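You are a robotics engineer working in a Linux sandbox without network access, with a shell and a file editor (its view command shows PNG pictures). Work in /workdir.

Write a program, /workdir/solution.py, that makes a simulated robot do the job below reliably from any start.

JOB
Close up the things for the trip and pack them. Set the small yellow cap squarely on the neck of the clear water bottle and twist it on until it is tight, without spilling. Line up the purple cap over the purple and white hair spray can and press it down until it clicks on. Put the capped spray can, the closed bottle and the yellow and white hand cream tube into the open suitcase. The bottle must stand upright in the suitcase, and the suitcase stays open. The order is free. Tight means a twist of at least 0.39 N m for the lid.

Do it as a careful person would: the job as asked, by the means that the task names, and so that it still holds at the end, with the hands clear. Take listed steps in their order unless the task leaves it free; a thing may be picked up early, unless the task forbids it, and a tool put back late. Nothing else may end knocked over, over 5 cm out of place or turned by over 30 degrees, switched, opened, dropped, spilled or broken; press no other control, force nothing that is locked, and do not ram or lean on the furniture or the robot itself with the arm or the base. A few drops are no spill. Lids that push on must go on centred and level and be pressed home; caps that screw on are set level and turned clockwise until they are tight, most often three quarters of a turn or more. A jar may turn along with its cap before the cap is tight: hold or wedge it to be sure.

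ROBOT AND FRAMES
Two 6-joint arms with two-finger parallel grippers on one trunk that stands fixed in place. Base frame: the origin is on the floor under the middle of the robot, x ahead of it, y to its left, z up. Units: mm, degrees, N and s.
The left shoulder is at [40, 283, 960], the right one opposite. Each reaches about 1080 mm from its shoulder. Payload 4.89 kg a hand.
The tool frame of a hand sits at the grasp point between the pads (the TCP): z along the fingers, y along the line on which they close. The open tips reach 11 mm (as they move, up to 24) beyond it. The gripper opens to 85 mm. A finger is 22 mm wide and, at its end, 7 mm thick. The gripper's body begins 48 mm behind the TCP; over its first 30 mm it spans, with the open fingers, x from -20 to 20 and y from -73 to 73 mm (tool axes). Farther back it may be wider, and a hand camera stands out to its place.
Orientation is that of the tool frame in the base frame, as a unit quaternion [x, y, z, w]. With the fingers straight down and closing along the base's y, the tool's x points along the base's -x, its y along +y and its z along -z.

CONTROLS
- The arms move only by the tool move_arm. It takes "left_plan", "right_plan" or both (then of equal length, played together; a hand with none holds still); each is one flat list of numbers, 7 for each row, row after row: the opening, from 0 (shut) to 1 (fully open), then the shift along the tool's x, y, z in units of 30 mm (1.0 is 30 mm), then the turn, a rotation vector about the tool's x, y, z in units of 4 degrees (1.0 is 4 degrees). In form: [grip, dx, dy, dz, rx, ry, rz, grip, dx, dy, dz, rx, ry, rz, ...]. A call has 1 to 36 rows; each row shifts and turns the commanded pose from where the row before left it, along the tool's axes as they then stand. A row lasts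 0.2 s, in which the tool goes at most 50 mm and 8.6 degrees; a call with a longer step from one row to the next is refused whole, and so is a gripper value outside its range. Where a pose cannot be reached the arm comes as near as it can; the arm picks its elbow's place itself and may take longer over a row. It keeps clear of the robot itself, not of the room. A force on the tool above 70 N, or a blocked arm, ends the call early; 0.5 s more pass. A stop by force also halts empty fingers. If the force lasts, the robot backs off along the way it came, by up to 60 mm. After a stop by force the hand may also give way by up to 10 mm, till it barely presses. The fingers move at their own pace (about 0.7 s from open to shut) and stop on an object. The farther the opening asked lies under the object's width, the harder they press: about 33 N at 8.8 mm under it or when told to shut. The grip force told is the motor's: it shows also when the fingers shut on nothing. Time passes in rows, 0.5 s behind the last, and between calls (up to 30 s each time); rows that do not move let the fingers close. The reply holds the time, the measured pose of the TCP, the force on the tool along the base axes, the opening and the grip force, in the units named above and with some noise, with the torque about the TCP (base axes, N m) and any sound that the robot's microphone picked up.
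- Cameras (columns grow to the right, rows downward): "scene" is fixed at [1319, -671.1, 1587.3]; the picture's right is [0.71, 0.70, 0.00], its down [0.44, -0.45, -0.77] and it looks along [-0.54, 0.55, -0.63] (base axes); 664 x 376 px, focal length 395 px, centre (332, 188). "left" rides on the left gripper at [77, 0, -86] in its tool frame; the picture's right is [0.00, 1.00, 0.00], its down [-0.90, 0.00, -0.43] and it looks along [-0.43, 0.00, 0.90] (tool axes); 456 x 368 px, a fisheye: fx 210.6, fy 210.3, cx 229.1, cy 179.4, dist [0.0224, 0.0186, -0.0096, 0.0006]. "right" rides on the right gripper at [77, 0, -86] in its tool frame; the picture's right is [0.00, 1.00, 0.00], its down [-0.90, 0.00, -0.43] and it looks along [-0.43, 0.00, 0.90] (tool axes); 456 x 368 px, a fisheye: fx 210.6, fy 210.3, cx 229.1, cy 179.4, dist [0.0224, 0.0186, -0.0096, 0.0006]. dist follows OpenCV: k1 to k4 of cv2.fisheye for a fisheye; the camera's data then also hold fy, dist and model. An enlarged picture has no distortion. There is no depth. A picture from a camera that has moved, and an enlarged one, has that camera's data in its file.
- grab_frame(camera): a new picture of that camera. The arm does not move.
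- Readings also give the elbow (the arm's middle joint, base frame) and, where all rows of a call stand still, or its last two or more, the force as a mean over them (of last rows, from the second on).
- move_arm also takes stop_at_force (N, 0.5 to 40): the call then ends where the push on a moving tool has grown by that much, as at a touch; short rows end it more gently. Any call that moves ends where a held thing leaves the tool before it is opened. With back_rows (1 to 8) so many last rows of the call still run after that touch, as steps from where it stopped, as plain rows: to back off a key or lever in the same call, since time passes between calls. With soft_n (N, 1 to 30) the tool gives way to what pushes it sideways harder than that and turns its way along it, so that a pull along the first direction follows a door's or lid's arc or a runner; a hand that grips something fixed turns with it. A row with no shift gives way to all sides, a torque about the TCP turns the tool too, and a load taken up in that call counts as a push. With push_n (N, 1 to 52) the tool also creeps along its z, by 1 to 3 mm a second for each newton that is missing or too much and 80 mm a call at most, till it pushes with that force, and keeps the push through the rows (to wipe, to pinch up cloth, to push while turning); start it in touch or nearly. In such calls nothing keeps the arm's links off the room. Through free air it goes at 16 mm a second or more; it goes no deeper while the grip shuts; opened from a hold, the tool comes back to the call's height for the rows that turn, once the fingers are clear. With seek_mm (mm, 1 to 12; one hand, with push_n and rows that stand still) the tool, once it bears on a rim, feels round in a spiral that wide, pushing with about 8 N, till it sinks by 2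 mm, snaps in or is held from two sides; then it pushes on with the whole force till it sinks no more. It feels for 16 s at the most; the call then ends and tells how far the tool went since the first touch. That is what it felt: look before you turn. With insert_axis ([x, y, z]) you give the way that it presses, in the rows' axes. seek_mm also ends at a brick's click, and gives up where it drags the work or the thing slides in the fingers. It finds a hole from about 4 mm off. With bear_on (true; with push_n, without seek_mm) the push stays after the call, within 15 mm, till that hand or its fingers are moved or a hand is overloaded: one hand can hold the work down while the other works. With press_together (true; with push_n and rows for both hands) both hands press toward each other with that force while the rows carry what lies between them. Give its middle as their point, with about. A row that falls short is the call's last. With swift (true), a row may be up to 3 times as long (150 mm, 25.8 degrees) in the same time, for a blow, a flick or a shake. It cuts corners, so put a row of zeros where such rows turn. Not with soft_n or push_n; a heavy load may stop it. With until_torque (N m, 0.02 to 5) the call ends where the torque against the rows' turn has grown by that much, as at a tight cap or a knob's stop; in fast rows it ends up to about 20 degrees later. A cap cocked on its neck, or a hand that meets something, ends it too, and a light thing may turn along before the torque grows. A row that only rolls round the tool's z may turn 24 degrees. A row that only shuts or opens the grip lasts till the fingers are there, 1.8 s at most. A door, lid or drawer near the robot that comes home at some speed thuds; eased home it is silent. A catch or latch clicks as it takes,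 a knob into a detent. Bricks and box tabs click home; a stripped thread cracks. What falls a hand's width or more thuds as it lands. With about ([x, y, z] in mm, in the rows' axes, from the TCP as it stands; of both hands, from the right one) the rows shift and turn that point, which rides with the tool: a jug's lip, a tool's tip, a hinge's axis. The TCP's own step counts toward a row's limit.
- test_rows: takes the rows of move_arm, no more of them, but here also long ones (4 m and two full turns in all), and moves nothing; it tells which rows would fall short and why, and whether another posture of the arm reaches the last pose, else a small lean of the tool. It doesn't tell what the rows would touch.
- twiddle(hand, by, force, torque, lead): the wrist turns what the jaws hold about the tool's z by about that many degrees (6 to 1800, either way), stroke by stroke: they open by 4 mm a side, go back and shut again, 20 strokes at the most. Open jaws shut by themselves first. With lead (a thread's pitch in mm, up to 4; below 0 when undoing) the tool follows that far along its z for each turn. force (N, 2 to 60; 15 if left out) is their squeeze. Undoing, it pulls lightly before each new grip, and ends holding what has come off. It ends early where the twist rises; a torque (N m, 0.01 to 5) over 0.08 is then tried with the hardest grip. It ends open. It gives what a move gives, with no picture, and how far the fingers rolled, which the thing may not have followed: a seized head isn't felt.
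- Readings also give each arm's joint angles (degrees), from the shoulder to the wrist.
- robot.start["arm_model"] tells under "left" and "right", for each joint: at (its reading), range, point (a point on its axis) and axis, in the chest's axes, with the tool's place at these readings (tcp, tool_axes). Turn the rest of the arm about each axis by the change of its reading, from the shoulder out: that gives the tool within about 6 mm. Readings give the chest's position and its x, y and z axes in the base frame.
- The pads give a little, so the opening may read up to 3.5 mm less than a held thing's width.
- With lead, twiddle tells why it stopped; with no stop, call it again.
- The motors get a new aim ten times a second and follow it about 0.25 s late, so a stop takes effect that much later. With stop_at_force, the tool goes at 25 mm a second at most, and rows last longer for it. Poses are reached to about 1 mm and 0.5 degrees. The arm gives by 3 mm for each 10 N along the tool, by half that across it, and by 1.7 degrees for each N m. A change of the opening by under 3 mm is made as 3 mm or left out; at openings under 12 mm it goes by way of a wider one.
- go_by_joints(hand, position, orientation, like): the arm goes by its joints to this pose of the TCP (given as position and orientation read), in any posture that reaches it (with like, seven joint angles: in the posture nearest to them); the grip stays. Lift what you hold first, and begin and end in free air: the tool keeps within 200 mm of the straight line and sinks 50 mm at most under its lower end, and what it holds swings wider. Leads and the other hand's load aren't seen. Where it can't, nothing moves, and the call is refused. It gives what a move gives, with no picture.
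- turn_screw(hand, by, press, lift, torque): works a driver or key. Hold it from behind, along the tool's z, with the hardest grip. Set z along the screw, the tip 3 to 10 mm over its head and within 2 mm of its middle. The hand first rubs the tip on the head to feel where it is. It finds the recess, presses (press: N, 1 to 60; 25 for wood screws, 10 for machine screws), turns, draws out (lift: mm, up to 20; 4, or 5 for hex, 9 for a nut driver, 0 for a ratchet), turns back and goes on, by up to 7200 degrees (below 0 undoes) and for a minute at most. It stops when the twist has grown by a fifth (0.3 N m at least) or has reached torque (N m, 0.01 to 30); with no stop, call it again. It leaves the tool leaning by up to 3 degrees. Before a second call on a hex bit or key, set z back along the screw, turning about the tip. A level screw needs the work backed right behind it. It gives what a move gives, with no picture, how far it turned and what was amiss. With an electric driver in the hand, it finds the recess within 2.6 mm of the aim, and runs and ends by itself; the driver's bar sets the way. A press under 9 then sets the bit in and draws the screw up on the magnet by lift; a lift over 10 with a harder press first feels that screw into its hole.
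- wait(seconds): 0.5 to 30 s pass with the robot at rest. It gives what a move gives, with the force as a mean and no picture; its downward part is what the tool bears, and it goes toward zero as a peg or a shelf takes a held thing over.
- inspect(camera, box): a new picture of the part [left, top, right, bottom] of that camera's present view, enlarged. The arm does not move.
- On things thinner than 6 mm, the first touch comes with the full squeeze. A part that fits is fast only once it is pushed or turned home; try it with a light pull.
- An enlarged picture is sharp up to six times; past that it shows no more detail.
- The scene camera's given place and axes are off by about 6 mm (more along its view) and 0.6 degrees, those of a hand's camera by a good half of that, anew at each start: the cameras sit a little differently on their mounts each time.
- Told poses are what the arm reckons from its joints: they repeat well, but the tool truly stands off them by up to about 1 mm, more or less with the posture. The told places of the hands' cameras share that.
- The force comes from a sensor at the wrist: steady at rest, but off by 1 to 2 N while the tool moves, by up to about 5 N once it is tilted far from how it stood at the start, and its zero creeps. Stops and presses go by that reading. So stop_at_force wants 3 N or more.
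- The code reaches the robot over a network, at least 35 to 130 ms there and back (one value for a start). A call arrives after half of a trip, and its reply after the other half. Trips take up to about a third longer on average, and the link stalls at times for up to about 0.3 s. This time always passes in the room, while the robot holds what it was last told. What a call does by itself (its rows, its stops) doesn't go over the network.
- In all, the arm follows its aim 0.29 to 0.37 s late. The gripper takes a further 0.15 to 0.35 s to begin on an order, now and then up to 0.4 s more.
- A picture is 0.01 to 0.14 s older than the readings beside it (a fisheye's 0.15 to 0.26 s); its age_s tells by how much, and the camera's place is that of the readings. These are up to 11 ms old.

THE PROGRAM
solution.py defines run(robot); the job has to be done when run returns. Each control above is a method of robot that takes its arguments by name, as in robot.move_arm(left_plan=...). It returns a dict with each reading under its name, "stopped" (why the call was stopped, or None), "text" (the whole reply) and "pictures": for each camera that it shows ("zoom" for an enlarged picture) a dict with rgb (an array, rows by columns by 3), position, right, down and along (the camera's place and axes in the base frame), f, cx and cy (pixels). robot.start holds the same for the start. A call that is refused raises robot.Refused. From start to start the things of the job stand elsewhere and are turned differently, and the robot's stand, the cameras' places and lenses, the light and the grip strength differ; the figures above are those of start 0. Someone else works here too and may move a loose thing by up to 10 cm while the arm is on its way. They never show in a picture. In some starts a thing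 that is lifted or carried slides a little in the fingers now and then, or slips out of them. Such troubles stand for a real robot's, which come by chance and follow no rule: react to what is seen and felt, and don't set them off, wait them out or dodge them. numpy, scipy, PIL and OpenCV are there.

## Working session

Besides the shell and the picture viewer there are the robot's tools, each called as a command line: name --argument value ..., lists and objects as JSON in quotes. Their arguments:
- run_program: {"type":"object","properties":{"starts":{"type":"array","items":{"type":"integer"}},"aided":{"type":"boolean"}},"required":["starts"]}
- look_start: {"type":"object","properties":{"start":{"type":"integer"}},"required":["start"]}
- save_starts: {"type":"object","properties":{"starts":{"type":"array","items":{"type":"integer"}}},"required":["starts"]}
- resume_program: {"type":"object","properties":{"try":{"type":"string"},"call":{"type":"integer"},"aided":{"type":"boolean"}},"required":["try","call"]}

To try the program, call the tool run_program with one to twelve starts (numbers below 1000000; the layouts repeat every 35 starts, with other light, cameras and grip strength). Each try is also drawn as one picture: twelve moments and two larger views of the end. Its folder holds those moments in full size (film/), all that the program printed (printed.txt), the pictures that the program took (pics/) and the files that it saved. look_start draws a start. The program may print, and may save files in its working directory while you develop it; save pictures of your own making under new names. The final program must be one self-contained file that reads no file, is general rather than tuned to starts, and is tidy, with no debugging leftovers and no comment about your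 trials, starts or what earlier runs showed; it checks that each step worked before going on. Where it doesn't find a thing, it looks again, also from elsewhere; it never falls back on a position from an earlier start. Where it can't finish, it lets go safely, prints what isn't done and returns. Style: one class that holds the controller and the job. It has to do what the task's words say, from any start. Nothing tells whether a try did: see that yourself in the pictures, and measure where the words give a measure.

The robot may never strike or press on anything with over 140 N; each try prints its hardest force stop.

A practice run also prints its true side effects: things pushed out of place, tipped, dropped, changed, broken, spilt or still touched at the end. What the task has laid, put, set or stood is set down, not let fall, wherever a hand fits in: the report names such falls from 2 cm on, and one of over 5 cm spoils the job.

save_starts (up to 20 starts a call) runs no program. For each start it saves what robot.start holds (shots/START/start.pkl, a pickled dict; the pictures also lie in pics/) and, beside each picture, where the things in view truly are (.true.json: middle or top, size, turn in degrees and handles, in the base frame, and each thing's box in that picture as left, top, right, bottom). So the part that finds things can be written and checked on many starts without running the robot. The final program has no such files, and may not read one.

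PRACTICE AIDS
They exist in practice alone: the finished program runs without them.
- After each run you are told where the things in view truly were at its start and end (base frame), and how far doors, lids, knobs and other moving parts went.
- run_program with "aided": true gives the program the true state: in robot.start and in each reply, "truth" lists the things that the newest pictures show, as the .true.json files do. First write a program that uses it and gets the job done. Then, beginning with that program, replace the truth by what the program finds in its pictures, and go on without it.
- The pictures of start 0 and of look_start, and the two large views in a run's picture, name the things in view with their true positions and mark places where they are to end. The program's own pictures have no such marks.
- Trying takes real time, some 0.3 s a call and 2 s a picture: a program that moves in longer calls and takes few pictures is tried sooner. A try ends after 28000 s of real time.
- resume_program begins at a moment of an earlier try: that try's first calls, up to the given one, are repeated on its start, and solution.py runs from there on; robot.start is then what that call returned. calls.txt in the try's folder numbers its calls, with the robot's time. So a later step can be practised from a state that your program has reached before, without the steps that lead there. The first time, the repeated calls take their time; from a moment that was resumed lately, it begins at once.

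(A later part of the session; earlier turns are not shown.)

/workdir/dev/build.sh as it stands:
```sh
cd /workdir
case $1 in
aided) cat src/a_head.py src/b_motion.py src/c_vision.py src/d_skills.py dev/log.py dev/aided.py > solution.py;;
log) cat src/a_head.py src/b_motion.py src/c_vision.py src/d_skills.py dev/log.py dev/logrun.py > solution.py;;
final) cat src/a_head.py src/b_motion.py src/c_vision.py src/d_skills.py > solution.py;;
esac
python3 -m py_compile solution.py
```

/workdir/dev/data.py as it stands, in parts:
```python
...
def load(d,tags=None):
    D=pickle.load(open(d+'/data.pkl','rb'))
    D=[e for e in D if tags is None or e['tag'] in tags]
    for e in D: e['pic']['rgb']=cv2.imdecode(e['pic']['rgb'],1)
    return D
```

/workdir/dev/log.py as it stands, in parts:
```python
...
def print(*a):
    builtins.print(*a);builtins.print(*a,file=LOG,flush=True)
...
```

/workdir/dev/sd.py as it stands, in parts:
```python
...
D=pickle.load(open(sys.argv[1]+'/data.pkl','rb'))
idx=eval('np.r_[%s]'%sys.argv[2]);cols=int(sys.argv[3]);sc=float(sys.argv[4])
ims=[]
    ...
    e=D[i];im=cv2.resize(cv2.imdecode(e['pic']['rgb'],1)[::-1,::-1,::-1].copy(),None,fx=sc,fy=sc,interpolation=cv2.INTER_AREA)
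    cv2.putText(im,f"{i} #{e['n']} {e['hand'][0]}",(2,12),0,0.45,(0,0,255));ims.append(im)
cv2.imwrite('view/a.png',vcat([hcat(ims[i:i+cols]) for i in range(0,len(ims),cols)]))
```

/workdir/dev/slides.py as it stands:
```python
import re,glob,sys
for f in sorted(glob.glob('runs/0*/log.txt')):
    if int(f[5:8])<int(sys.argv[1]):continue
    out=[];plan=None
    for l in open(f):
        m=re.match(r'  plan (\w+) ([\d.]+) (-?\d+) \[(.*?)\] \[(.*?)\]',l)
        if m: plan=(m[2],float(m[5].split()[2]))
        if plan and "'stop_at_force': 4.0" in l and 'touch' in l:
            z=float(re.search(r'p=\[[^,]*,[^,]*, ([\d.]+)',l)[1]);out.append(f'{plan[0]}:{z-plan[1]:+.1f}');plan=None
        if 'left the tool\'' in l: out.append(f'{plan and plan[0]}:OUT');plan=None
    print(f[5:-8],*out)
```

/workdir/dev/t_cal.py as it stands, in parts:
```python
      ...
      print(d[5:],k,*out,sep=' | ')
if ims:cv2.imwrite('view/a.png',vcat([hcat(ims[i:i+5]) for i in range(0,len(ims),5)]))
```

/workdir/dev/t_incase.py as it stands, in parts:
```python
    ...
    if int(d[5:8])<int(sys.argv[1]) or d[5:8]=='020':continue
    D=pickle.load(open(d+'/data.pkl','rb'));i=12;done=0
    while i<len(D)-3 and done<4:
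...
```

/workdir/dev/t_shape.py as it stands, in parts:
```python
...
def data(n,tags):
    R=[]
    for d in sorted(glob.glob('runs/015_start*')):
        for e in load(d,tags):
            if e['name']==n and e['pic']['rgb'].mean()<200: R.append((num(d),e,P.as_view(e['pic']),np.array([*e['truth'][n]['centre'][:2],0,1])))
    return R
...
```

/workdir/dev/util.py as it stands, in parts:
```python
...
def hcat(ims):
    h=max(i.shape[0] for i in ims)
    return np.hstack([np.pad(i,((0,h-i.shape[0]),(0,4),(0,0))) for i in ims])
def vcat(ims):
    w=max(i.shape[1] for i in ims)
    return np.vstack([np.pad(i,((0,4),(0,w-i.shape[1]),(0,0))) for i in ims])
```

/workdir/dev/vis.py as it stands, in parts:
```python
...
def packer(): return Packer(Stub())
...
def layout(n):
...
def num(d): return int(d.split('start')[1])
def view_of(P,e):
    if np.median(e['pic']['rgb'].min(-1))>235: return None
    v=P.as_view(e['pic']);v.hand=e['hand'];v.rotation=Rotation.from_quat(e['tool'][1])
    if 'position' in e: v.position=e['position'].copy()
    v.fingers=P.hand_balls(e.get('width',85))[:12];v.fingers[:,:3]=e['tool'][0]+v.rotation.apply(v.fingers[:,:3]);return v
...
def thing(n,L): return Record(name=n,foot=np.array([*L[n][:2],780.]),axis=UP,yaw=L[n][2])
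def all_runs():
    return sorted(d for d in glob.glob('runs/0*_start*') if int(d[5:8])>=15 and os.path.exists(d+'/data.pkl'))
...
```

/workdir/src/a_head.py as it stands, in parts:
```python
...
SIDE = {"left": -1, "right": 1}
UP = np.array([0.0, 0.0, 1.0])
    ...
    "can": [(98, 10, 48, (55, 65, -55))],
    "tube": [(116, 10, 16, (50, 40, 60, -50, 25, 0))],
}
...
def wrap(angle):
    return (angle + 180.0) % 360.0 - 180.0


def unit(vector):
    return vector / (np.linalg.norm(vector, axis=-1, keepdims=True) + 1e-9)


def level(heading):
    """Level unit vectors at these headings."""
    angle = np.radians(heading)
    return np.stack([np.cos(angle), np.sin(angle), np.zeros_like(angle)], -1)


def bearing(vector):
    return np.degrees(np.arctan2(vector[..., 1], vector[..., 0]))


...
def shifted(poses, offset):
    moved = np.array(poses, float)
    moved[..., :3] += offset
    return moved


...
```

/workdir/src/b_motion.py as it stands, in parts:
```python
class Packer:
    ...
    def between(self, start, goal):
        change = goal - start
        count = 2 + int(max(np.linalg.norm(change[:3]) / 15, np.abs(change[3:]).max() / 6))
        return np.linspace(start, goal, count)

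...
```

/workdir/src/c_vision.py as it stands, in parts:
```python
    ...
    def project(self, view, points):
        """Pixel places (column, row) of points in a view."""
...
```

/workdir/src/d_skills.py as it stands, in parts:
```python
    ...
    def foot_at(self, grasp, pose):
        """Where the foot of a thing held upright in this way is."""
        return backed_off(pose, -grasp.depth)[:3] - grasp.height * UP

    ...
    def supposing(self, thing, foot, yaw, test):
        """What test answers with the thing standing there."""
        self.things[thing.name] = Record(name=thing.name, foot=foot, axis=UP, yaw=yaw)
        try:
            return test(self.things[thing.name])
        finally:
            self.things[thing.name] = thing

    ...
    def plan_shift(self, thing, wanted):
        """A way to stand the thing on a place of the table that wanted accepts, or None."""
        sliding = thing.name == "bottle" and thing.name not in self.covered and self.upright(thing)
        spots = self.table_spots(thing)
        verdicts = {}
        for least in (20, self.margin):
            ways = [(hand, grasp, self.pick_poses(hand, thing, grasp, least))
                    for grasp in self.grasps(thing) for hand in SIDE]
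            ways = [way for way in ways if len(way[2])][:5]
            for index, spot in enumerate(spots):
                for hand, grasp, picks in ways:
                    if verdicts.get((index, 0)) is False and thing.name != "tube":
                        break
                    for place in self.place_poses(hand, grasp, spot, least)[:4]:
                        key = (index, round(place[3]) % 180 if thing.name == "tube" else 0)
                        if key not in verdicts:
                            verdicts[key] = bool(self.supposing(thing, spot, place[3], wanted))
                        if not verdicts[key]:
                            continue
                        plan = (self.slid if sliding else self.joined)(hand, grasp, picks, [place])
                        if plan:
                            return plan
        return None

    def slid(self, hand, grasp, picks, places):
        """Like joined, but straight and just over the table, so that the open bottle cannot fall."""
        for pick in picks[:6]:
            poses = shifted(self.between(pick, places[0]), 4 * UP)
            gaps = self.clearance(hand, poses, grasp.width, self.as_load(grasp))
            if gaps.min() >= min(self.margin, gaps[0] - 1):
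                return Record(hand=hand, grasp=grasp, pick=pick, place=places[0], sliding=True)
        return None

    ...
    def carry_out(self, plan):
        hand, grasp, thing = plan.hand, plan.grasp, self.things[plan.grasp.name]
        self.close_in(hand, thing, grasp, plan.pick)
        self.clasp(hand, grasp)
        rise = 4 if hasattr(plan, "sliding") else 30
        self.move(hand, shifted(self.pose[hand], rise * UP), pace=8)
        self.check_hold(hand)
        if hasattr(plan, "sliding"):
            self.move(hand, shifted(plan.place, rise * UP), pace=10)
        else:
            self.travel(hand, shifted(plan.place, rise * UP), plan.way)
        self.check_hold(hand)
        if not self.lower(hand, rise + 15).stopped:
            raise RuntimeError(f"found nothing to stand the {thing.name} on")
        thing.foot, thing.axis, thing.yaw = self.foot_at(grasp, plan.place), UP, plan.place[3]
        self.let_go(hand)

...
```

```bash
cd /workdir; grep -A22 "plan right 108" runs/022_start13/log.txt | grep -v -E "inspect|grab_frame|find" | cut -c1-190; echo; grep -A22 "plan .* 92 " runs/022_start8/log.txt | grep -v -E "inspect|grab_frame|find" | cut -c1-190; echo;  grep -A22 "plan .* 143 " runs/019_start3/log.txt | grep -v -E "inspect|grab_frame|find" | cut -c1-190
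```

```text
  plan right 108 55 [808. 205. 894.  24.  55.] [ 992. -256.  900.   72.   55.]
    #77 158.8 r n=1  p=[489.4, -398.8, 1201.3] F=[0.8, -0.5, -1.4] Tz=0.04 w=78.3 g=0.0 q7=-46.5 
    #78 163.7 r n=16  p=[748.7, 177.4, 1076.7] F=[0.5, 0.1, -1.4] Tz=0.0 w=78.3 g=0.2 q7=8.5 
    #80 165.9 r n=5  p=[747.6, 178.5, 939.3] F=[1.5, -0.4, -1.0] Tz=0.09 w=78.3 g=0.1 q7=6.4 
    #82 169.8 r n=8  p=[811.0, 204.2, 893.9] F=[1.6, -0.9, -1.4] Tz=0.15 w=78.3 g=0.0 q7=5.5 
    #83 172.1 r n=1  p=[811.0, 204.2, 893.9] F=[1.4, -0.8, -1.3] Tz=0.1 w=47.5 g=33.9 q7=5.6 
    #84 174.2 r n=7  p=[810.7, 203.2, 924.2] F=[1.6, -0.8, -2.2] Tz=0.12 w=47.3 g=32.6 q7=5.8 
    #85 182.1 r n=34  p=[993.6, -255.6, 930.0] F=[-0.1, -0.1, -0.4] Tz=0.0 w=47.3 g=32.2 q7=-76.7 
      TRUTH can [996.0, -250.0, 863.0] yaw -20.0 tilt 0
      TRUTH cap [995.0, -250.0, 930.0] yaw 41.0 tilt 0
      TRUTH hair spray button [995.0, -250.0, 937.0] yaw None tilt None
    #86 183.3 r n=23 {'stop_at_force': 4.0} p=[993.6, -255.7, 930.0] F=[0.3, 0.0, 0.1] Tz=0.04 w=47.3 g=32.4 q7=-76.7 ['touch']
    #87 184.7 r n=1  p=[993.7, -255.6, 929.9] F=[-0.2, -0.3, -0.9] Tz=0.03 w=78.1 g=0.1 q7=-77.6 
    #88 186.7 r n=6  p=[973.0, -318.2, 976.3] F=[-0.1, -0.2, -1.8] Tz=0.0 w=78.1 g=0.1 q7=-83.6 
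    #89 190.8 r n=17  p=[490.2, -399.4, 1200.9] F=[0.8, -0.7, -1.6] Tz=0.06 w=78.1 g=0.0 q7=-46.3 

  plan left 92 62 [ 808. -282.  874.  -36.   62.] [ 784. -197.  874.  -36.   62.]
    #151 297.8 l n=1  p=[492.2, 401.2, 1200.4] F=[0.5, 0.6, 0.6] Tz=-0.06 w=84.9 g=0.1 q7=-46.8 
    #152 302.1 l n=17  p=[748.7, -240.8, 1125.7] F=[0.8, 0.7, 0.7] Tz=-0.08 w=84.9 g=0.0 q7=-0.5 
    #154 305.0 l n=10  p=[751.7, -241.1, 912.1] F=[1.1, 0.8, 2.1] Tz=-0.18 w=84.9 g=0.1 q7=-0.3 
    #156 307.7 l n=8  p=[805.4, -284.1, 874.1] F=[1.2, 1.4, 2.3] Tz=-0.25 w=84.9 g=0.0 q7=0.3 
    #157 309.8 l n=1  p=[805.0, -284.2, 874.4] F=[1.6, 1.0, 1.6] Tz=-0.18 w=59.7 g=31.6 q7=0.2 
    #158 310.7 l n=1  p=[806.1, -284.4, 876.2] F=[1.4, 0.6, -2.7] Tz=-0.19 w=59.7 g=31.9 q7=-0.1 
    #159 313.8 l n=12  p=[784.3, -197.2, 881.5] F=[0.9, -1.8, 4.6] Tz=-0.12 w=60.0 g=31.3 q7=-2.3 
      TRUTH bottle [790.0, -200.0, 887.0] yaw 69.0 tilt 2
    #160 315.0 l n=10 {'stop_at_force': 4.0} p=[784.3, -197.5, 881.4] F=[2.1, -1.3, 2.6] Tz=-0.14 w=60.0 g=31.0 q7=-2.3 ['touch']
    #161 316.5 l n=1  p=[784.3, -197.5, 881.5] F=[1.1, 0.4, 1.5] Tz=-0.13 w=85.2 g=0.0 q7=-2.4 
      TRUTH bottle [791.0, -204.0, 887.0] yaw 69.0 tilt 0
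    #162 318.3 l n=6  p=[726.8, -154.8, 918.2] F=[1.6, 0.4, 1.6] Tz=-0.18 w=85.2 g=0.0 q7=-2.6 
    #163 323.2 l n=21  p=[489.5, 397.3, 1202.9] F=[0.6, 0.2, 0.7] Tz=-0.04 w=85.2 g=0.1 q7=-45.9 

  plan right 143 50 [834.  75. 929.  24.  50.] [1002. -253.  935.    0.   50.]
    #198 347.6 r n=1  p=[490.5, -399.9, 1199.4] F=[0.4, 0.3, -0.4] Tz=-0.05 w=78.4 g=0.0 q7=-46.5 
    #199 351.1 r n=14  p=[778.8, 49.7, 1075.8] F=[-1.3, 2.2, -1.1] Tz=-0.38 w=78.4 g=0.0 q7=0.4 
    #201 352.9 r n=4  p=[778.6, 50.0, 981.2] F=[-1.2, 2.5, -0.9] Tz=-0.38 w=78.4 g=0.0 q7=0.4 
    #203 355.4 r n=8  p=[838.4, 80.5, 929.0] F=[0.0, 2.2, -0.5] Tz=-0.32 w=78.4 g=0.1 q7=0.0 
    #204 357.6 r n=1  p=[838.4, 80.1, 928.9] F=[-0.2, 2.2, -0.4] Tz=-0.32 w=47.2 g=32.0 q7=-0.1 
    #205 359.7 r n=7  p=[837.8, 80.5, 959.9] F=[-0.2, 1.7, -3.2] Tz=-0.29 w=47.2 g=31.5 q7=0.5 
      TRUTH can [841.0, 82.0, 888.0] yaw 51.0 tilt 1
      TRUTH hair spray button [842.0, 82.0, 961.0] yaw None tilt None
      TRUTH cap [841.0, 82.0, 955.0] yaw 99.0 tilt 1
    #206 367.5 r n=33  p=[1007.4, -248.5, 975.1] F=[19.4, 11.8, 16.1] Tz=-0.57 w=47.2 g=32.1 q7=2.1 
      TRUTH bottle [1012.0, -405.0, 892.0] yaw -136.0 tilt 0
      TRUTH can [998.0, -248.0, 953.0] yaw 37.0 tilt 48
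      TRUTH tube [998.0, -90.0, 857.0] yaw -129.0 tilt 5
      TRUTH cap [1048.0, -249.0, 998.0] yaw 79.0 tilt 48
      TRUTH hair spray button [1053.0, -249.0, 1002.0] yaw None tilt None
      TRUTH lid [1012.0, -405.0, 996.0] yaw -97.0 tilt 0
      TRUTH left hasp [890.0, -92.0, 873.0] yaw None tilt None
      TRUTH case lid [1335.0, -250.0, 1062.0] yaw None tilt None
```

```bash
cd /workdir
grep -n "yaw\|\"tube\"" src/d_skills.py
```

```text
31:        if thing.name == "tube":
32:            return thing.yaw + np.array([0.0, 180.0, -14.0, 14.0, 166.0, 194.0])
46:        askew = np.abs(wrap(2 * (poses[:, 3] - thing.yaw))) / 6 if thing.name == "tube" else 0.0
83:    def supposing(self, thing, foot, yaw, test):
85:        self.things[thing.name] = Record(name=thing.name, foot=foot, axis=UP, yaw=yaw)
126:                    if verdicts.get((index, 0)) is False and thing.name != "tube":
129:                        key = (index, round(place[3]) % 180 if thing.name == "tube" else 0)
153:        yaw, near = thing.yaw, backed_off(pose)
162:        heading = pose[3] + wrap(2 * (thing.yaw - yaw)) / 2
202:        thing.foot, thing.axis, thing.yaw = self.foot_at(grasp, plan.place), UP, plan.place[3]
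401:                 for name in ("bottle", "can", "tube")
402:                 if (name == "tube" or name in self.closed) and not self.packed(name)]
476:                    thing.foot, thing.axis, thing.yaw = self.foot_at(load.grasp, place), UP, place[3]
513:        undone += [f"pack the {name}" for name in ("bottle", "can", "tube") if not self.packed(name)]
```

```bash
cd /workdir; cat > /tmp/e.py <<'E'
import sys;sys.path.insert(0,'dev');from sub import *
sub(A,'''    "tube": [(116, 10, 16, (50, 40, 60, -50, 25, 0))],''','''    "tube": [(104, 10, 54, (50, 40, 60, -50, 25, 0))],''')
sub(D,'return thing.yaw + np.array([0.0, 180.0, -14.0, 14.0, 166.0, 194.0])','return thing.yaw + np.array([90.0, -90.0, 82.0, 98.0, -82.0, -98.0])')
sub(D,'np.abs(wrap(2 * (poses[:, 3] - thing.yaw))) / 6','np.abs(wrap(2 * (poses[:, 3] - thing.yaw - 90))) / 4')
sub(D,'self.supposing(thing, spot, place[3], wanted)','self.supposing(thing, spot, place[3] + 90, wanted)')
sub(D,'self.foot_at(grasp, plan.place), UP, plan.place[3]','self.foot_at(grasp, plan.place), UP, plan.place[3] + 90')
sub(D,'self.foot_at(load.grasp, place), UP, place[3]','self.foot_at(load.grasp, place), UP, place[3] + 90')
sub(D,'rise = 4 if hasattr','rise = 8 if hasattr')
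sub(D,'shifted(self.between(pick, places[0]), 4 * UP)','shifted(self.between(pick, places[0]), 8 * UP)')
E
python3 /tmp/e.py; python3 dev/fake.py 12 13 7 | cut -c1-300;  bash dev/build.sh log
```

```text
12 cpu3 sim199 tube:r104/50 h86>72@971,-131 | CAPl | can:r108/55 h36>84@945,-208 | lid:l12/25 h-36>-36@614,-224 | SCREW320 | bottle:r208/50 h-0>0@1044,-349
13 cpu4 sim199 tube:r104/25 h97>12@966,-174 | CAPl | can:r108/55 h24>72@993,-258 | lid:r12/25 h84>72@702,-291 | SCREW320 | bottle:r208/50 h12>-0@1043,-399
7 cpu3 sim180 tube:r104/40 h97>36@1035,-231 | CAPl | can:r143/50 h24>12@949,-196 | SCREW320 | bottle:r208/50 h12>0@1016,-339
```

run_program --starts '[12,13,47,48]' --aided true

```text
start 12: the program ran to its end; ended at 375 s after 197 calls; force stops 0; side effects: none; picture: runs/023_start12/film.png
truly, at the start (base frame, mm): water bottle middle [719.0, -260.0, 886.0], turned -90.0 degrees; hair spray can middle [763.0, 331.0, 857.0], turned -178.0 degrees; weekend case top [1000.0, -200.0, 786.0], turned 0.0 degrees; hand cream tube middle [693.0, 249.0, 850.0], turned -4.0 degrees; hair spray button middle [763.0, 331.0, 931.0], slid to -0.0 (shut 0.0, open 3.0); lid middle [660.0, 30.0, 801.0], turned 0.0 degrees; lid middle [640.0, -230.0, 786.0], turned 0.0 degrees; right hasp middle [794.0, -360.0, 873.0], turned to 100.0 degrees (shut 0.0, open 100.0)
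truly, at the end (base frame, mm): water bottle middle [920.0, -350.0, 892.0], turned -89.0 degrees; hair spray can middle [1020.0, -240.0, 863.0], turned -154.0 degrees; weekend case top [1000.0, -200.0, 786.0], turned 0.0 degrees; hand cream tube middle [996.0, -159.0, 856.0], turned -37.0 degrees; wash bag middle [700.0, -480.0, 822.0]
truly, parts that move: hair spray button slides from 0 (shut) to 3 (open) mm: -0 at the start, -0 to -0 on the way, -0 at the end; right hasp turns from 0 (shut) to 100 (open) degrees: 100 at the start, 100 to 100 on the way, 100 at the end; left hasp turns from 0 (shut) to 100 (open) degrees: 100 at the start, 100 to 100 on the way, 100 at the end; right table drawer slides from 0 (shut) to 340 (open) mm: -0 at the start, -0 to -0 on the way, -0 at the end; iron heat dial turns from 0 (shut) to 270 (open) degrees: 0 at the start, 0 to 0 on the way, 0 at the end; middle table drawer slides from 0 (shut) to 340 (open) mm: 0 at the start, 0 to 0 on the way, 0 at the end; case lid turns from 0 (shut) to 102 (open) degrees: 102 at the start, 102 to 102 on the way, 102 at the end; water mister trigger turns from 0 (shut) to 20 (open) degrees: -0 at the start, -0 to -0 on the way, -0 at the end
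next: pack the tube
next: put the cap on the can
next: pack the can
next: move the lid to a better place
next: screw the lid on the bottle
the lid is tight with a twist of 0.54 N m
next: pack the bottle
the job is done

start 13: the program ran to its end; ended at 387 s after 201 calls; force stops 0; side effects: none; picture: runs/023_start13/film.png
truly, at the start (base frame, mm): water bottle middle [660.0, -198.0, 886.0], turned 82.0 degrees; hair spray can middle [818.0, 207.0, 857.0], turned -67.0 degrees; weekend case top [1050.0, -250.0, 786.0], turned 0.0 degrees; hand cream tube middle [820.0, 55.0, 850.0], turned -1.0 degrees; hair spray button middle [818.0, 207.0, 931.0], slid to -0.0 (shut 0.0, open 3.0); lid middle [690.0, -280.0, 786.0], turned 0.0 degrees
truly, at the end (base frame, mm): water bottle middle [975.0, -394.0, 892.0], turned 71.0 degrees; hair spray can middle [993.0, -252.0, 863.0], turned -22.0 degrees; weekend case top [1050.0, -250.0, 786.0], turned 0.0 degrees; hand cream tube middle [971.0, -171.0, 856.0], turned -101.0 degrees
truly, parts that move: hair spray button slides from 0 (shut) to 3 (open) mm: -0 at the start, -0 to -0 on the way, -0 at the end; left hasp turns from 0 (shut) to 100 (open) degrees: 100 at the start, 100 to 100 on the way, 100 at the end; right hasp turns from 0 (shut) to 100 (open) degrees: 100 at the start, 100 to 100 on the way, 100 at the end; iron heat dial turns from 0 (shut) to 270 (open) degrees: 0 at the start, 0 to 0 on the way, 0 at the end; case lid turns from 0 (shut) to 102 (open) degrees: 102 at the start, 102 to 102 on the way, 102 at the end; middle table drawer slides from 0 (shut) to 340 (open) mm: 0 at the start, 0 to 0 on the way, 0 at the end; right table drawer slides from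 0 (shut) to 340 (open) mm: -0 at the start, -0 to -0 on the way, -0 at the end; water mister trigger turns from 0 (shut) to 20 (open) degrees: -0 at the start, -0 to -0 on the way, -0 at the end
next: pack the tube
next: put the cap on the can
next: pack the can
next: move the lid to a better place
next: screw the lid on the bottle
the lid is tight with a twist of 0.59 N m
next: pack the bottle
the job is done

start 47: the program ran to its end; ended at 666 s after 342 calls; force stops 0; side effects: none; picture: runs/023_start47/film.png
truly, at the start (base frame, mm): water bottle middle [719.0, -260.0, 886.0], turned -90.0 degrees; hair spray can middle [763.0, 331.0, 857.0], turned -178.0 degrees; weekend case top [1000.0, -200.0, 786.0], turned 0.0 degrees; hand cream tube middle [693.0, 249.0, 850.0], turned -4.0 degrees; hair spray button middle [763.0, 331.0, 931.0], slid to -0.0 (shut 0.0, open 3.0); lid middle [660.0, 30.0, 801.0], turned 0.0 degrees; lid middle [640.0, -230.0, 786.0], turned 0.0 degrees; right hasp middle [794.0, -360.0, 873.0], turned to 100.0 degrees (shut 0.0, open 100.0)
truly, at the end (base frame, mm): water bottle middle [949.0, -349.0, 892.0], turned -90.0 degrees; hair spray can middle [1022.0, -240.0, 863.0], turned -178.0 degrees; weekend case top [1000.0, -200.0, 786.0], turned 0.0 degrees; hand cream tube middle [969.0, -161.0, 856.0], turned -20.0 degrees; wash bag middle [700.0, -480.0, 822.0]; right hasp middle [794.0, -360.0, 873.0], turned to 100.0 degrees (shut 0.0, open 100.0)
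truly, parts that move: hair spray button slides from 0 (shut) to 3 (open) mm: -0 at the start, -0 to -0 on the way, -0 at the end; right hasp turns from 0 (shut) to 100 (open) degrees: 100 at the start, 100 to 100 on the way, 100 at the end; left hasp turns from 0 (shut) to 100 (open) degrees: 100 at the start, 100 to 100 on the way, 100 at the end; right table drawer slides from 0 (shut) to 340 (open) mm: -0 at the start, -0 to -0 on the way, -0 at the end; iron heat dial turns from 0 (shut) to 270 (open) degrees: 0 at the start, 0 to 0 on the way, 0 at the end; case lid turns from 0 (shut) to 102 (open) degrees: 102 at the start, 102 to 102 on the way, 102 at the end; water mister trigger turns from 0 (shut) to 20 (open) degrees: -0 at the start, -0 to -0 on the way, -0 at the end; middle table drawer slides from 0 (shut) to 340 (open) mm: 0 at the start, 0 to 0 on the way, 0 at the end
next: pack the tube
next: put the cap on the can
could not put the cap on the can: the top of the can is not where it was
next: put the cap on the can
could not put the cap on the can: the top of the can is not where it was
next: put the cap on the can
could not put the cap on the can: the top of the can is not where it was
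next: put the cap on the can
could not put the cap on the can: the top of the can is not where it was
next: put the cap on the can
next: pack the can
next: move the lid to a better place
next: screw the lid on the bottle
could not screw the lid on the bottle: the bottle is not where it was
next: screw the lid on the bottle
could not screw the lid on the bottle: the bottle is not where it was
next: screw the lid on the bottle
the lid is tight with a twist of 0.58 N m
next: pack the bottle
the job is done

start 48: the program ran to its end; ended at 358 s after 181 calls; force stops 0; side effects: none; picture: runs/023_start48/film.png
truly, at the start (base frame, mm): water bottle middle [660.0, -198.0, 886.0], turned 82.0 degrees; hair spray can middle [818.0, 207.0, 857.0], turned -67.0 degrees; weekend case top [1050.0, -250.0, 786.0], turned 0.0 degrees; hand cream tube middle [820.0, 55.0, 850.0], turned -1.0 degrees; lid middle [690.0, -280.0, 786.0], turned 0.0 degrees; right hasp middle [844.0, -410.0, 873.0], turned to 100.0 degrees (shut 0.0, open 100.0); wash bag middle [750.0, -530.0, 822.0]
truly, at the end (base frame, mm): water bottle middle [975.0, -396.0, 892.0], turned 70.0 degrees; hair spray can middle [994.0, -249.0, 863.0], turned -19.0 degrees; weekend case top [1050.0, -250.0, 786.0], turned 0.0 degrees; hand cream tube middle [969.0, -173.0, 856.0], turned -101.0 degrees
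truly, parts that move: right hasp turns from 0 (shut) to 100 (open) degrees: 100 at the start, 100 to 100 on the way, 100 at the end; left hasp turns from 0 (shut) to 100 (open) degrees: 100 at the start, 100 to 100 on the way, 100 at the end; hair spray button slides from 0 (shut) to 3 (open) mm: -0 at the start, -0 to -0 on the way, -0 at the end; iron heat dial turns from 0 (shut) to 270 (open) degrees: 0 at the start, 0 to 0 on the way, 0 at the end; case lid turns from 0 (shut) to 102 (open) degrees: 102 at the start, 102 to 102 on the way, 102 at the end; middle table drawer slides from 0 (shut) to 340 (open) mm: 0 at the start, 0 to 0 on the way, 0 at the end; right table drawer slides from 0 (shut) to 340 (open) mm: -0 at the start, -0 to -0 on the way, -0 at the end; water mister trigger turns from 0 (shut) to 20 (open) degrees: -0 at the start, -0 to -0 on the way, -0 at the end
next: pack the tube
next: put the cap on the can
next: pack the can
next: screw the lid on the bottle
the lid is tight with a twist of 0.56 N m
next: pack the bottle
the job is done
```

```bash
cd /workdir; python3 dev/slides.py 23; grep -A16 "plan right 104" runs/023_start1[23]/log.txt -h | grep -v -E "inspect|grab_frame" | cut -c1-170; grep -n -E "top of|not where|locate (cap|lid)|  case" runs/023_start47/log.txt | cut -c1-170;  grep -B5 "bottle is not where" runs/023_start47/log.txt | cut -c1-170
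```

```text
023_start12 104:+0.0 108:-1.6 12:+0.3 208:-0.5
023_start13 104:-0.2 108:-0.4 12:+0.3 208:+0.6
023_start47 104:+0.5 108:-1.2 12:+0.2 208:-0.8
023_start48 104:-0.2 108:-0.4 208:-0.3
  plan right 104 50 [689. 241. 890.  86.  50.] [ 991. -168.  896.   60.   50.]
    #29 77.3 r n=1  p=[488.1, -400.5, 1198.8] F=[0.0, -0.2, -0.5] Tz=0.02 w=85.1 g=0.0 q7=-47.2 
    #30 81.4 r n=16  p=[686.2, 178.9, 1049.5] F=[0.4, -1.5, -1.6] Tz=0.05 w=85.1 g=0.1 q7=-54.1 
  find tube v1 s=0.61 at [693. 247. 850.] yaw 1 moved 3.8 err=[ 0.4 -1.9] tilt=0 yaw=-4.0
    #32 83.5 r n=5  p=[684.9, 178.7, 942.7] F=[0.8, -2.8, -3.7] Tz=0.14 w=85.1 g=0.1 q7=-50.5 
  find tube v1 s=0.60 at [693. 249. 850.] yaw 1 moved 1.5 err=[ 0.4 -0.5] tilt=0 yaw=-4.0
  find tube v2 s=0.62 at [693. 248. 850.] yaw 3 moved 0.8 err=[ 0.5 -1.3] tilt=0 yaw=-4.0
    #34 86.7 r n=9  p=[693.7, 240.5, 889.7] F=[0.9, -3.2, -3.9] Tz=0.11 w=85.1 g=0.0 q7=-55.5 
    #35 88.9 r n=1  p=[693.6, 240.4, 889.6] F=[1.0, -3.2, -3.6] Tz=0.13 w=57.8 g=29.7 q7=-55.5 
    #36 91.0 r n=7  p=[694.4, 240.5, 920.7] F=[0.9, -2.5, -4.9] Tz=0.09 w=57.8 g=29.6 q7=-55.5 
      TRUTH tube [694.0, 249.0, 881.0] yaw -4.0 tilt 0
    #37 98.3 r n=32  p=[991.5, -167.5, 925.0] F=[0.1, -1.8, -3.6] Tz=0.13 w=57.8 g=29.4 q7=-51.5 
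      TRUTH tube [996.0, -160.0, 885.0] yaw -37.0 tilt 0
    #38 102.4 r n=23 {'stop_at_force': 4.0} p=[992.2, -166.9, 896.0] F=[1.0, -1.6, -2.1] Tz=0.21 w=57.8 g=29.7 q7=-51.5 ['touch']
      TRUTH tube [996.0, -159.0, 856.0] yaw -37.0 tilt 0
--
  plan right 104 25 [819.  52. 893.  96.  25.] [ 964. -172.  899.    0.   25.]
    #29 78.2 r n=1  p=[488.3, -398.8, 1199.0] F=[0.8, 0.0, -0.8] Tz=0.01 w=85.1 g=0.2 q7=-46.4 
    #30 82.0 r n=14  p=[821.7, 18.7, 1049.5] F=[-0.5, -0.3, -0.1] Tz=0.0 w=85.1 g=0.1 q7=-79.9 
  find tube v1 s=0.62 at [822.  53. 850.] yaw 3 moved 4.3 err=[ 2.1 -1.6] tilt=0 yaw=-1.0
    #32 83.7 r n=3  p=[822.2, 18.0, 965.3] F=[-0.4, 0.1, 0.3] Tz=0.02 w=85.1 g=0.0 q7=-80.9 
  find tube v1 s=0.64 at [822.  54. 850.] yaw 3 moved 1.0 err=[ 1.9 -0.6] tilt=0 yaw=-1.0
  find tube v2 s=0.63 at [822.  54. 850.] yaw 2 moved 0.3 err=[ 1.9 -0.9] tilt=0 yaw=-1.0
    #34 86.8 r n=8  p=[823.0, 49.8, 893.4] F=[-0.8, 0.0, 0.2] Tz=-0.01 w=85.1 g=0.1 q7=-82.6 
    #35 89.0 r n=1  p=[823.0, 49.8, 893.1] F=[-0.6, 0.0, 0.5] Tz=0.0 w=58.7 g=32.5 q7=-82.6 
    #36 91.2 r n=7  p=[822.9, 49.9, 922.6] F=[-0.7, 0.3, -1.7] Tz=-0.01 w=58.7 g=32.3 q7=-82.5 
      TRUTH tube [822.0, 56.0, 880.0] yaw -1.0 tilt 0
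    #37 98.7 r n=33  p=[964.2, -171.4, 927.8] F=[0.9, -0.2, -1.0] Tz=-0.01 w=58.7 g=32.2 q7=7.2 
      TRUTH tube [970.0, -171.0, 885.0] yaw -101.0 tilt 0
    #38 103.0 r n=23 {'stop_at_force': 4.0} p=[965.0, -171.2, 898.8] F=[1.1, -0.2, 0.6] Tz=0.0 w=58.7 g=32.9 q7=7.3 ['touch']
      TRUTH tube [971.0, -171.0, 856.0] yaw -101.0 tilt 0
19:  case [1002.6 -200.7  780. ] 0.6 bare 0 shift [array([0., 0., 0.]), array([0., 0., 0.])]
30:  locate cap s=0.56 [662.6   28.71   0.     1.02] err=[ 2.6 -1.3] tilt=0
33:  locate cap s=0.67 [659.33  32.52   0.     1.02] err=[-0.7  2.5] tilt=0
37:  locate cap s=0.58 [658.42  34.12   0.     1.02] err=[-1.6  4.1] tilt=0
40:  locate cap s=0.65 [660.25  26.77   0.     1.02] err=[ 0.2 -3.2] tilt=0
42:  case [ 994.7 -200.4  780. ] 0.7 bare 89 shift [array([-2.6,  2.2,  3.6]), array([2.3, 0.8, 3.3])]
106:  locate top of can s=0.21 [764.29 331.54   0.     1.  ] err=[1.3 0.5] tilt=0
107:could not put the cap on the can: the top of the can is not where it was
144:  locate top of can s=0.19 [764.49 331.8    0.     1.  ] err=[1.5 0.8] tilt=0
145:could not put the cap on the can: the top of the can is not where it was
182:  locate top of can s=0.21 [764.29 331.7    0.     1.  ] err=[1.3 0.7] tilt=0
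183:could not put the cap on the can: the top of the can is not where it was
220:  locate top of can s=0.19 [764.38 331.52   0.     1.  ] err=[1.4 0.5] tilt=0
221:could not put the cap on the can: the top of the can is not where it was
258:  locate top of can s=0.22 [764.65 331.21   0.     1.  ] err=[1.6 0.2] tilt=0
389:could not screw the lid on the bottle: the bottle is not where it was
431:could not screw the lid on the bottle: the bottle is not where it was
478:  locate top of bottle s=0.54 [ 718.28 -260.13    0.      1.  ] err=[-0.7 -0.1] tilt=0
    #233 inspect {'camera': 'left', 'box': [179, 0, 275, 167]}
  find bottle v1 s=0.31 at [ 718. -253.  888.] yaw 0 moved 9.1 err=[-0.8  7.1] tilt=0
    #234 460.6 l n=10  p=[710.6, -181.2, 898.9] F=[2.2, -0.6, 1.5] Tz=-0.29 w=85.2 g=0.0 q7=-32.0 
    #235 inspect {'camera': 'left', 'box': [165, 18, 287, 335]}
  find bottle v1 s=0.10 at [ 715. -235.  888.] yaw 0 moved 17.9 err=[-4.2 24.7] tilt=0
could not screw the lid on the bottle: the bottle is not where it was
--
    #260 inspect {'camera': 'left', 'box': [181, 0, 276, 164]}
  find bottle v1 s=0.29 at [ 719. -252.  888.] yaw 0 moved 7.6 err=[0.2 7.7] tilt=0
    #261 515.1 l n=10  p=[713.4, -179.3, 898.8] F=[2.1, -0.4, 2.2] Tz=-0.29 w=85.2 g=0.0 q7=-32.6 
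    #262 inspect {'camera': 'left', 'box': [164, 20, 284, 335]}
  find bottle v1 s=0.09 at [ 719. -252.  888.] yaw 0 moved 0.5 err=[0.2 8.2] tilt=0
could not screw the lid on the bottle: the bottle is not where it was
```

```bash
cd /workdir; cat > dev/sn.py <<'E'
# show pictures of a log-build run by call number: sn.py DIR n,n,.. cols scale
import sys,pickle,cv2,numpy as np
sys.path.insert(0,'dev');from util import hcat,vcat
ims=[];cols=int(sys.argv[1]);sc=float(sys.argv[2])
for a in sys.argv[3:]:
    d,ns=a.split(':');D=pickle.load(open('runs/'+d+'/data.pkl','rb'));ns=eval('np.r_[%s]'%ns.replace('-',':'))
    for e in D:
        if e['n'] in ns:
            im=cv2.resize(cv2.imdecode(e['pic']['rgb'],1)[::-1,::-1,::-1].copy(),None,fx=sc,fy=sc,interpolation=cv2.INTER_AREA)
            cv2.putText(im,f"#{e['n']} {e['hand'][0]}",(2,12),0,0.45,(0,0,255));ims.append(im)
cv2.imwrite('view/a.png',vcat([hcat(ims[i:i+cols]) for i in range(0,len(ims),cols)]))
E
sed -n 104,106p runs/023_start47/log.txt | cut -c1-120; grep -B1 "top of can" runs/023_start12/log.txt | cut -c1-120;  grep -h "top of" runs/02[23]*/log.txt | cut -c1-100
```

```text
      TRUTH cap [790.0, 332.0, 1003.0] yaw 28.0 tilt 0
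    #65 inspect {'camera': 'left', 'box': [188, 105, 265, 182]}
  locate top of can s=0.21 [764.29 331.54   0.     1.  ] err=[1.3 0.5] tilt=0
    #66 inspect {'camera': 'left', 'box': [190, 103, 268, 180]}
  locate top of can s=0.41 [763.01 330.54   0.     1.  ] err=[ 0.  -0.5] tilt=0
  locate top of can s=0.48 [792.72 238.38   0.     1.  ] err=[-0.3  0.4] tilt=0
  locate top of bottle s=0.51 [ 702.56 -161.12    0.      1.  ] err=[ 1.6 -0.1] tilt=0
  locate top of can s=0.44 [852.63 124.59   0.     1.  ] err=[-1.4  0.6] tilt=0
  locate top of bottle s=0.45 [ 718.36 -369.52    0.      1.  ] err=[ 0.4 -1.5] tilt=0
  locate top of can s=0.40 [763.18 330.7    0.     1.  ] err=[ 0.2 -0.3] tilt=0
  locate top of bottle s=0.53 [ 721.03 -259.72    0.      1.  ] err=[1.  0.3] tilt=0
  locate top of can s=0.36 [817.86 207.39   0.     1.  ] err=[-0.1  0.4] tilt=0
  locate top of bottle s=0.53 [ 662.07 -198.67    0.      1.  ] err=[ 2.1 -0.7] tilt=0
  locate top of can s=0.48 [712.35 114.26   0.     1.  ] err=[0.4 0.3] tilt=0
  locate top of bottle s=0.53 [ 675.52 -115.66    0.      1.  ] err=[0.5 0.3] tilt=0
  locate top of can s=0.43 [837.42 206.1    0.     1.  ] err=[-0.6  1.1] tilt=0
  locate top of bottle s=0.53 [ 651.55 -139.49    0.      1.  ] err=[ 0.6 -1.5] tilt=0
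  locate top of can s=0.49 [682.42 -81.14   0.     1.  ] err=[-0.6 -1.1] tilt=0
  locate top of bottle s=0.51 [ 790.78 -203.49    0.      1.  ] err=[-0.2  0.5] tilt=0
  locate top of can s=0.47 [866.49 164.78   0.     1.  ] err=[ 0.5 -1.2] tilt=0
  locate top of bottle s=0.52 [ 748.26 -208.59    0.      1.  ] err=[0.3 0.4] tilt=0
  locate top of can s=0.41 [763.01 330.54   0.     1.  ] err=[ 0.  -0.5] tilt=0
  locate top of bottle s=0.54 [ 720.48 -259.79    0.      1.  ] err=[1.5 0.2] tilt=0
  locate top of can s=0.37 [817.73 207.5    0.     1.  ] err=[-0.3  0.5] tilt=0
  locate top of bottle s=0.53 [ 662.37 -198.34    0.      1.  ] err=[ 2.4 -0.3] tilt=0
  locate top of can s=0.21 [764.29 331.54   0.     1.  ] err=[1.3 0.5] tilt=0
could not put the cap on the can: the top of the can is not where it was
  locate top of can s=0.19 [764.49 331.8    0.     1.  ] err=[1.5 0.8] tilt=0
could not put the cap on the can: the top of the can is not where it was
  locate top of can s=0.21 [764.29 331.7    0.     1.  ] err=[1.3 0.7] tilt=0
could not put the cap on the can: the top of the can is not where it was
  locate top of can s=0.19 [764.38 331.52   0.     1.  ] err=[1.4 0.5] tilt=0
could not put the cap on the can: the top of the can is not where it was
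  locate top of can s=0.22 [764.65 331.21   0.     1.  ] err=[1.6 0.2] tilt=0
  locate top of bottle s=0.54 [ 718.28 -260.13    0.      1.  ] err=[-0.7 -0.1] tilt=0
  locate top of can s=0.44 [817.87 207.48   0.     1.  ] err=[-0.1  0.5] tilt=0
  locate top of bottle s=0.52 [ 660.37 -199.11    0.      1.  ] err=[ 0.4 -1.1] tilt=0
```

```bash
cd /workdir; python3 dev/sn.py 3 1 023_start47:65,233,235 023_start12:66 023_start47:260,262
```

```text
(no output)
```

View /workdir/view/a.png

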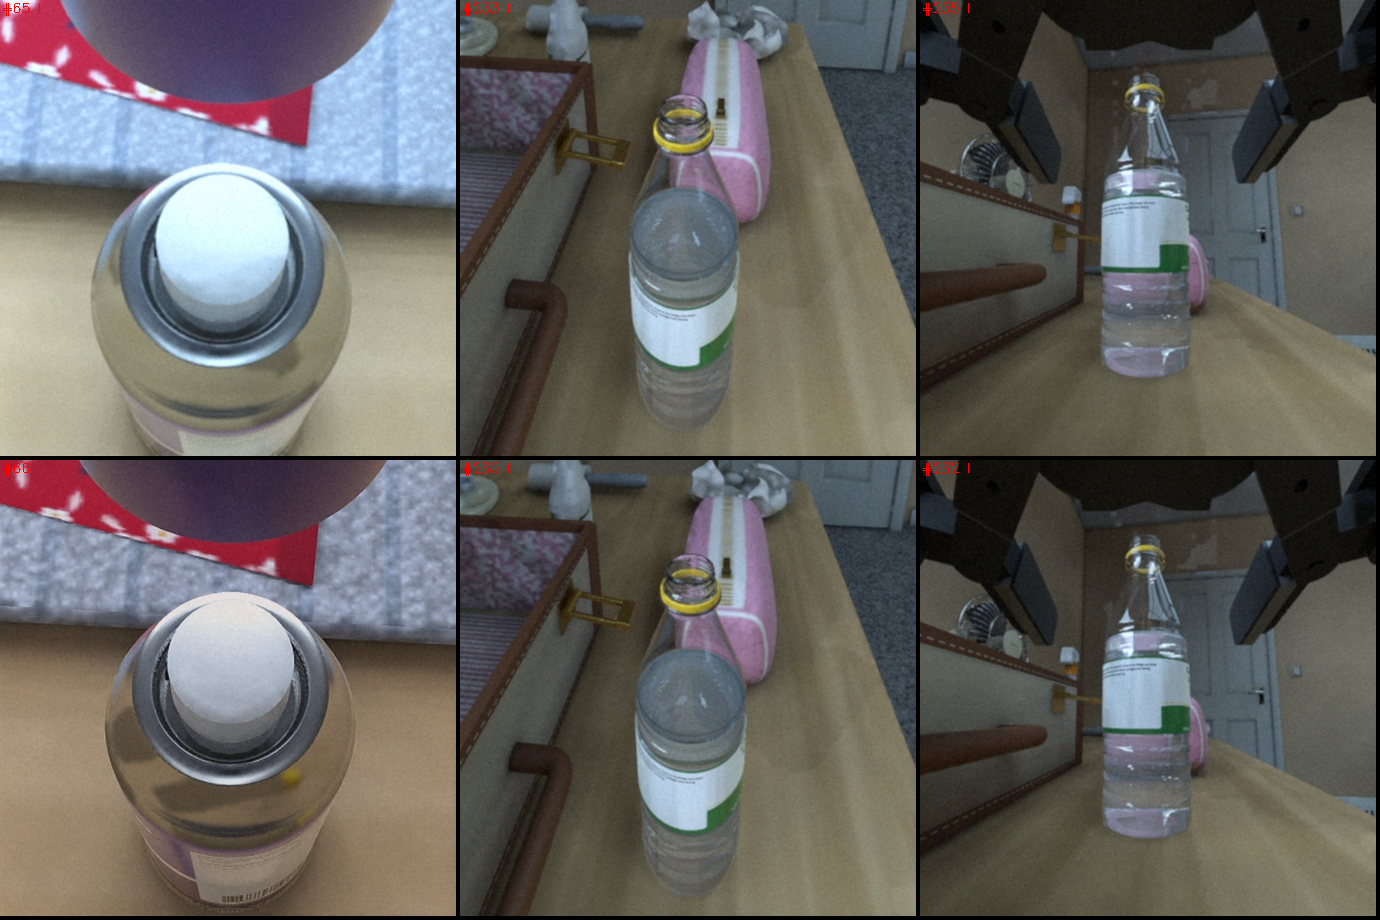

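```bash
cd /workdir; cat > dev/t_cast.py <<'E'
from vis import *
for d in all_runs():
    if int(d[5:8])<21:continue
    D=pickle.load(open(d+'/data.pkl','rb'));row=[]
    for h in SIDE:
        W=[];Wd=[];G=[]
        for i,e in enumerate(D):
            if e['hand']!=h:continue
            near='model' not in e['pic'] and i>=12
            if i>=12 and not near:continue
            e['pic']['rgb']=cv2.imdecode(e['pic']['rgb'],1);P=packer();v=view_of(P,e)
            if not v:continue
            if i<12 and 'model' in e['pic']:
                L=layout(num(d));pts=np.array([[L['lid'][0]+x,y,780] for x in(-70,-40) for y in range(-400,400,20)],float)
                px=np.float32(P.project(v,pts[None]));t=cv2.remap(v.tones,px,None,1)[0];Wd.append(np.median(t[t[:,2]!=0,:2],0));G.append(np.median(v.tones[60:250,100:350,:2].reshape(-1,2),0))
            if near:
                for n,(z,r) in(('bottle',(98,31)),('tube',(95,10))):
                    if n in e['truth'] and e['truth'][n].get('tilt',0)<3:
                        c=np.array([*e['truth'][n]['centre'][:2],780+z]);u=unit((v.position-c)*(1,1,0))
                        if np.linalg.norm(v.position-c)>330:continue
                        pts=c+r*level(bearing(u)+np.arange(-40,41,10.));px=np.float32(P.project(v,pts[None]))
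                        if px.min()>0 and px.max()<450: W.append(np.median(cv2.remap(v.tones,px,None,1)[0][:,:2],0))
        f=lambda a:'(%+.2f %+.2f)'%tuple(a)
        row.append(f"{h[0]} wood{f(np.median(Wd,0)) if Wd else ''} white "+' '.join(f(w) for w in W[:4]))
    print(d[5:],*row,sep='\n   ')
E
python3 dev/t_cast.py 2>/dev/null
```

```text
021_start0
   l wood(+0.08 -0.17) white (-0.01 +0.03) (-0.03 +0.05) (-0.01 +0.04) (-0.02 +0.05)
   r wood(+0.08 -0.15) white (+0.01 +0.05) (+0.01 +0.05) (+0.08 -0.18) (+0.01 +0.04)
021_start1
   l wood(+0.11 -0.21) white (+0.05 -0.09) (+0.02 -0.04) (-0.02 +0.04) (-0.01 +0.01)
   r wood(+0.00 -0.05) white (-0.00 -0.09) (+0.13 -0.11) (+0.13 -0.11)
021_start2
   l wood(+0.14 -0.22) white (+0.01 -0.00) (-0.02 +0.04)
   r wood(+0.11 -0.23) white (+0.02 -0.06) (-0.01 -0.03)
021_start3
   l wood(+0.07 -0.16) white (+0.03 -0.01) (-0.03 +0.05) (-0.04 +0.06) (-0.03 +0.05)
   r wood(+0.03 -0.14) white (+0.07 -0.12) (+0.03 -0.03) (+0.00 -0.01) (+0.02 -0.01)
021_start5
   l wood(+0.13 -0.21) white (-0.01 +0.03) (-0.03 +0.05) (-0.02 +0.05) (-0.03 +0.08)
   r wood(+0.14 -0.18) white (+0.08 -0.04) (+0.04 +0.00) (+0.11 -0.05) (+0.08 -0.01)
021_start6
   l wood(+0.11 -0.19) white (-0.01 +0.00) (-0.02 +0.06) (-0.03 +0.06) (-0.02 +0.05)
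   r wood(+0.06 -0.16) white (-0.01 +0.03) (-0.03 +0.07) (-0.04 +0.02) (-0.06 +0.04)
022_start10
   l wood(+0.06 -0.21) white (-0.03 +0.03) (+0.00 -0.01) (-0.02 -0.00)
   r wood(+0.07 -0.19) white (-0.01 -0.01) (+0.02 -0.03) (-0.04 +0.02)
022_start11
   l wood(+0.14 -0.24) white (+0.01 +0.02) (-0.00 +0.00) (-0.02 +0.03)
   r wood(+0.03 -0.21) white (+0.05 +0.01) (+0.10 -0.05) (+0.03 -0.04) (+0.03 -0.00)
022_start12
   l wood(+0.14 -0.20) white (+0.00 +0.05) (-0.02 +0.06)
   r wood(+0.11 -0.19) white (+0.07 -0.08) (+0.07 -0.06) (+0.07 -0.09) (+0.06 -0.04)
022_start13
   l wood(+0.12 -0.14) white (+0.02 +0.09) (+0.01 +0.10)
   r wood(+0.01 -0.14) white (-0.03 +0.01) (-0.01 +0.04) (-0.02 +0.02) (+0.01 +0.03)
022_start5
   l wood(+0.13 -0.21) white (-0.03 +0.05) (-0.00 +0.04) (-0.02 +0.05)
   r wood(+0.14 -0.18) white (+0.08 -0.03) (+0.05 -0.00) (+0.07 -0.03) (+0.00 +0.04)
022_start7
   l wood(+0.12 -0.19) white (-0.01 +0.04) (-0.02 +0.05)
   r wood(+0.08 -0.16) white (+0.05 -0.02) (+0.02 +0.02) (+0.01 -0.06) (-0.03 +0.04)
022_start8
   l wood(+0.14 -0.22) white (+0.00 -0.00) (+0.03 -0.00) (+0.07 -0.06) (+0.06 +0.00)
   r wood(+0.08 -0.18) white (+0.03 -0.05) (+0.05 -0.08) (-0.02 +0.00)
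022_start9
   l wood(+0.07 -0.21) white (+0.00 -0.00) (-0.00 -0.00)
   r wood(+0.03 -0.14) white (+0.04 -0.03) (+0.03 -0.05) (-0.02 -0.04) (-0.02 -0.01)
023_start12
   l wood(+0.14 -0.20) white (+0.00 +0.06) (-0.02 +0.07)
   r wood(+0.11 -0.19) white (+0.02 -0.01) (+0.04 -0.09) (+0.09 -0.04) (-0.04 -0.07)
023_start13
   l wood(+0.12 -0.13) white (+0.01 +0.11) (+0.01 +0.10)
   r wood(+0.01 -0.14) white (+0.00 +0.01) (+0.01 -0.03) (+0.01 -0.05) (-0.06 +0.02)
023_start47
   l wood(+0.02 -0.15) white (-0.12 +0.10) (-0.14 +0.12) (-0.12 +0.10) (-0.14 +0.11)
   r wood(+0.05 -0.20) white (-0.00 +0.00) (+0.11 -0.53) (+0.02 +0.04) (-0.03 -0.05)
023_start48
   l wood(+0.14 -0.21) white (-0.01 +0.06) (-0.01 +0.05)
   r wood(+0.11 -0.20) white (+0.11 -0.36) (+0.13 -0.39) (+0.01 -0.04) (-0.04 +0.04)
```

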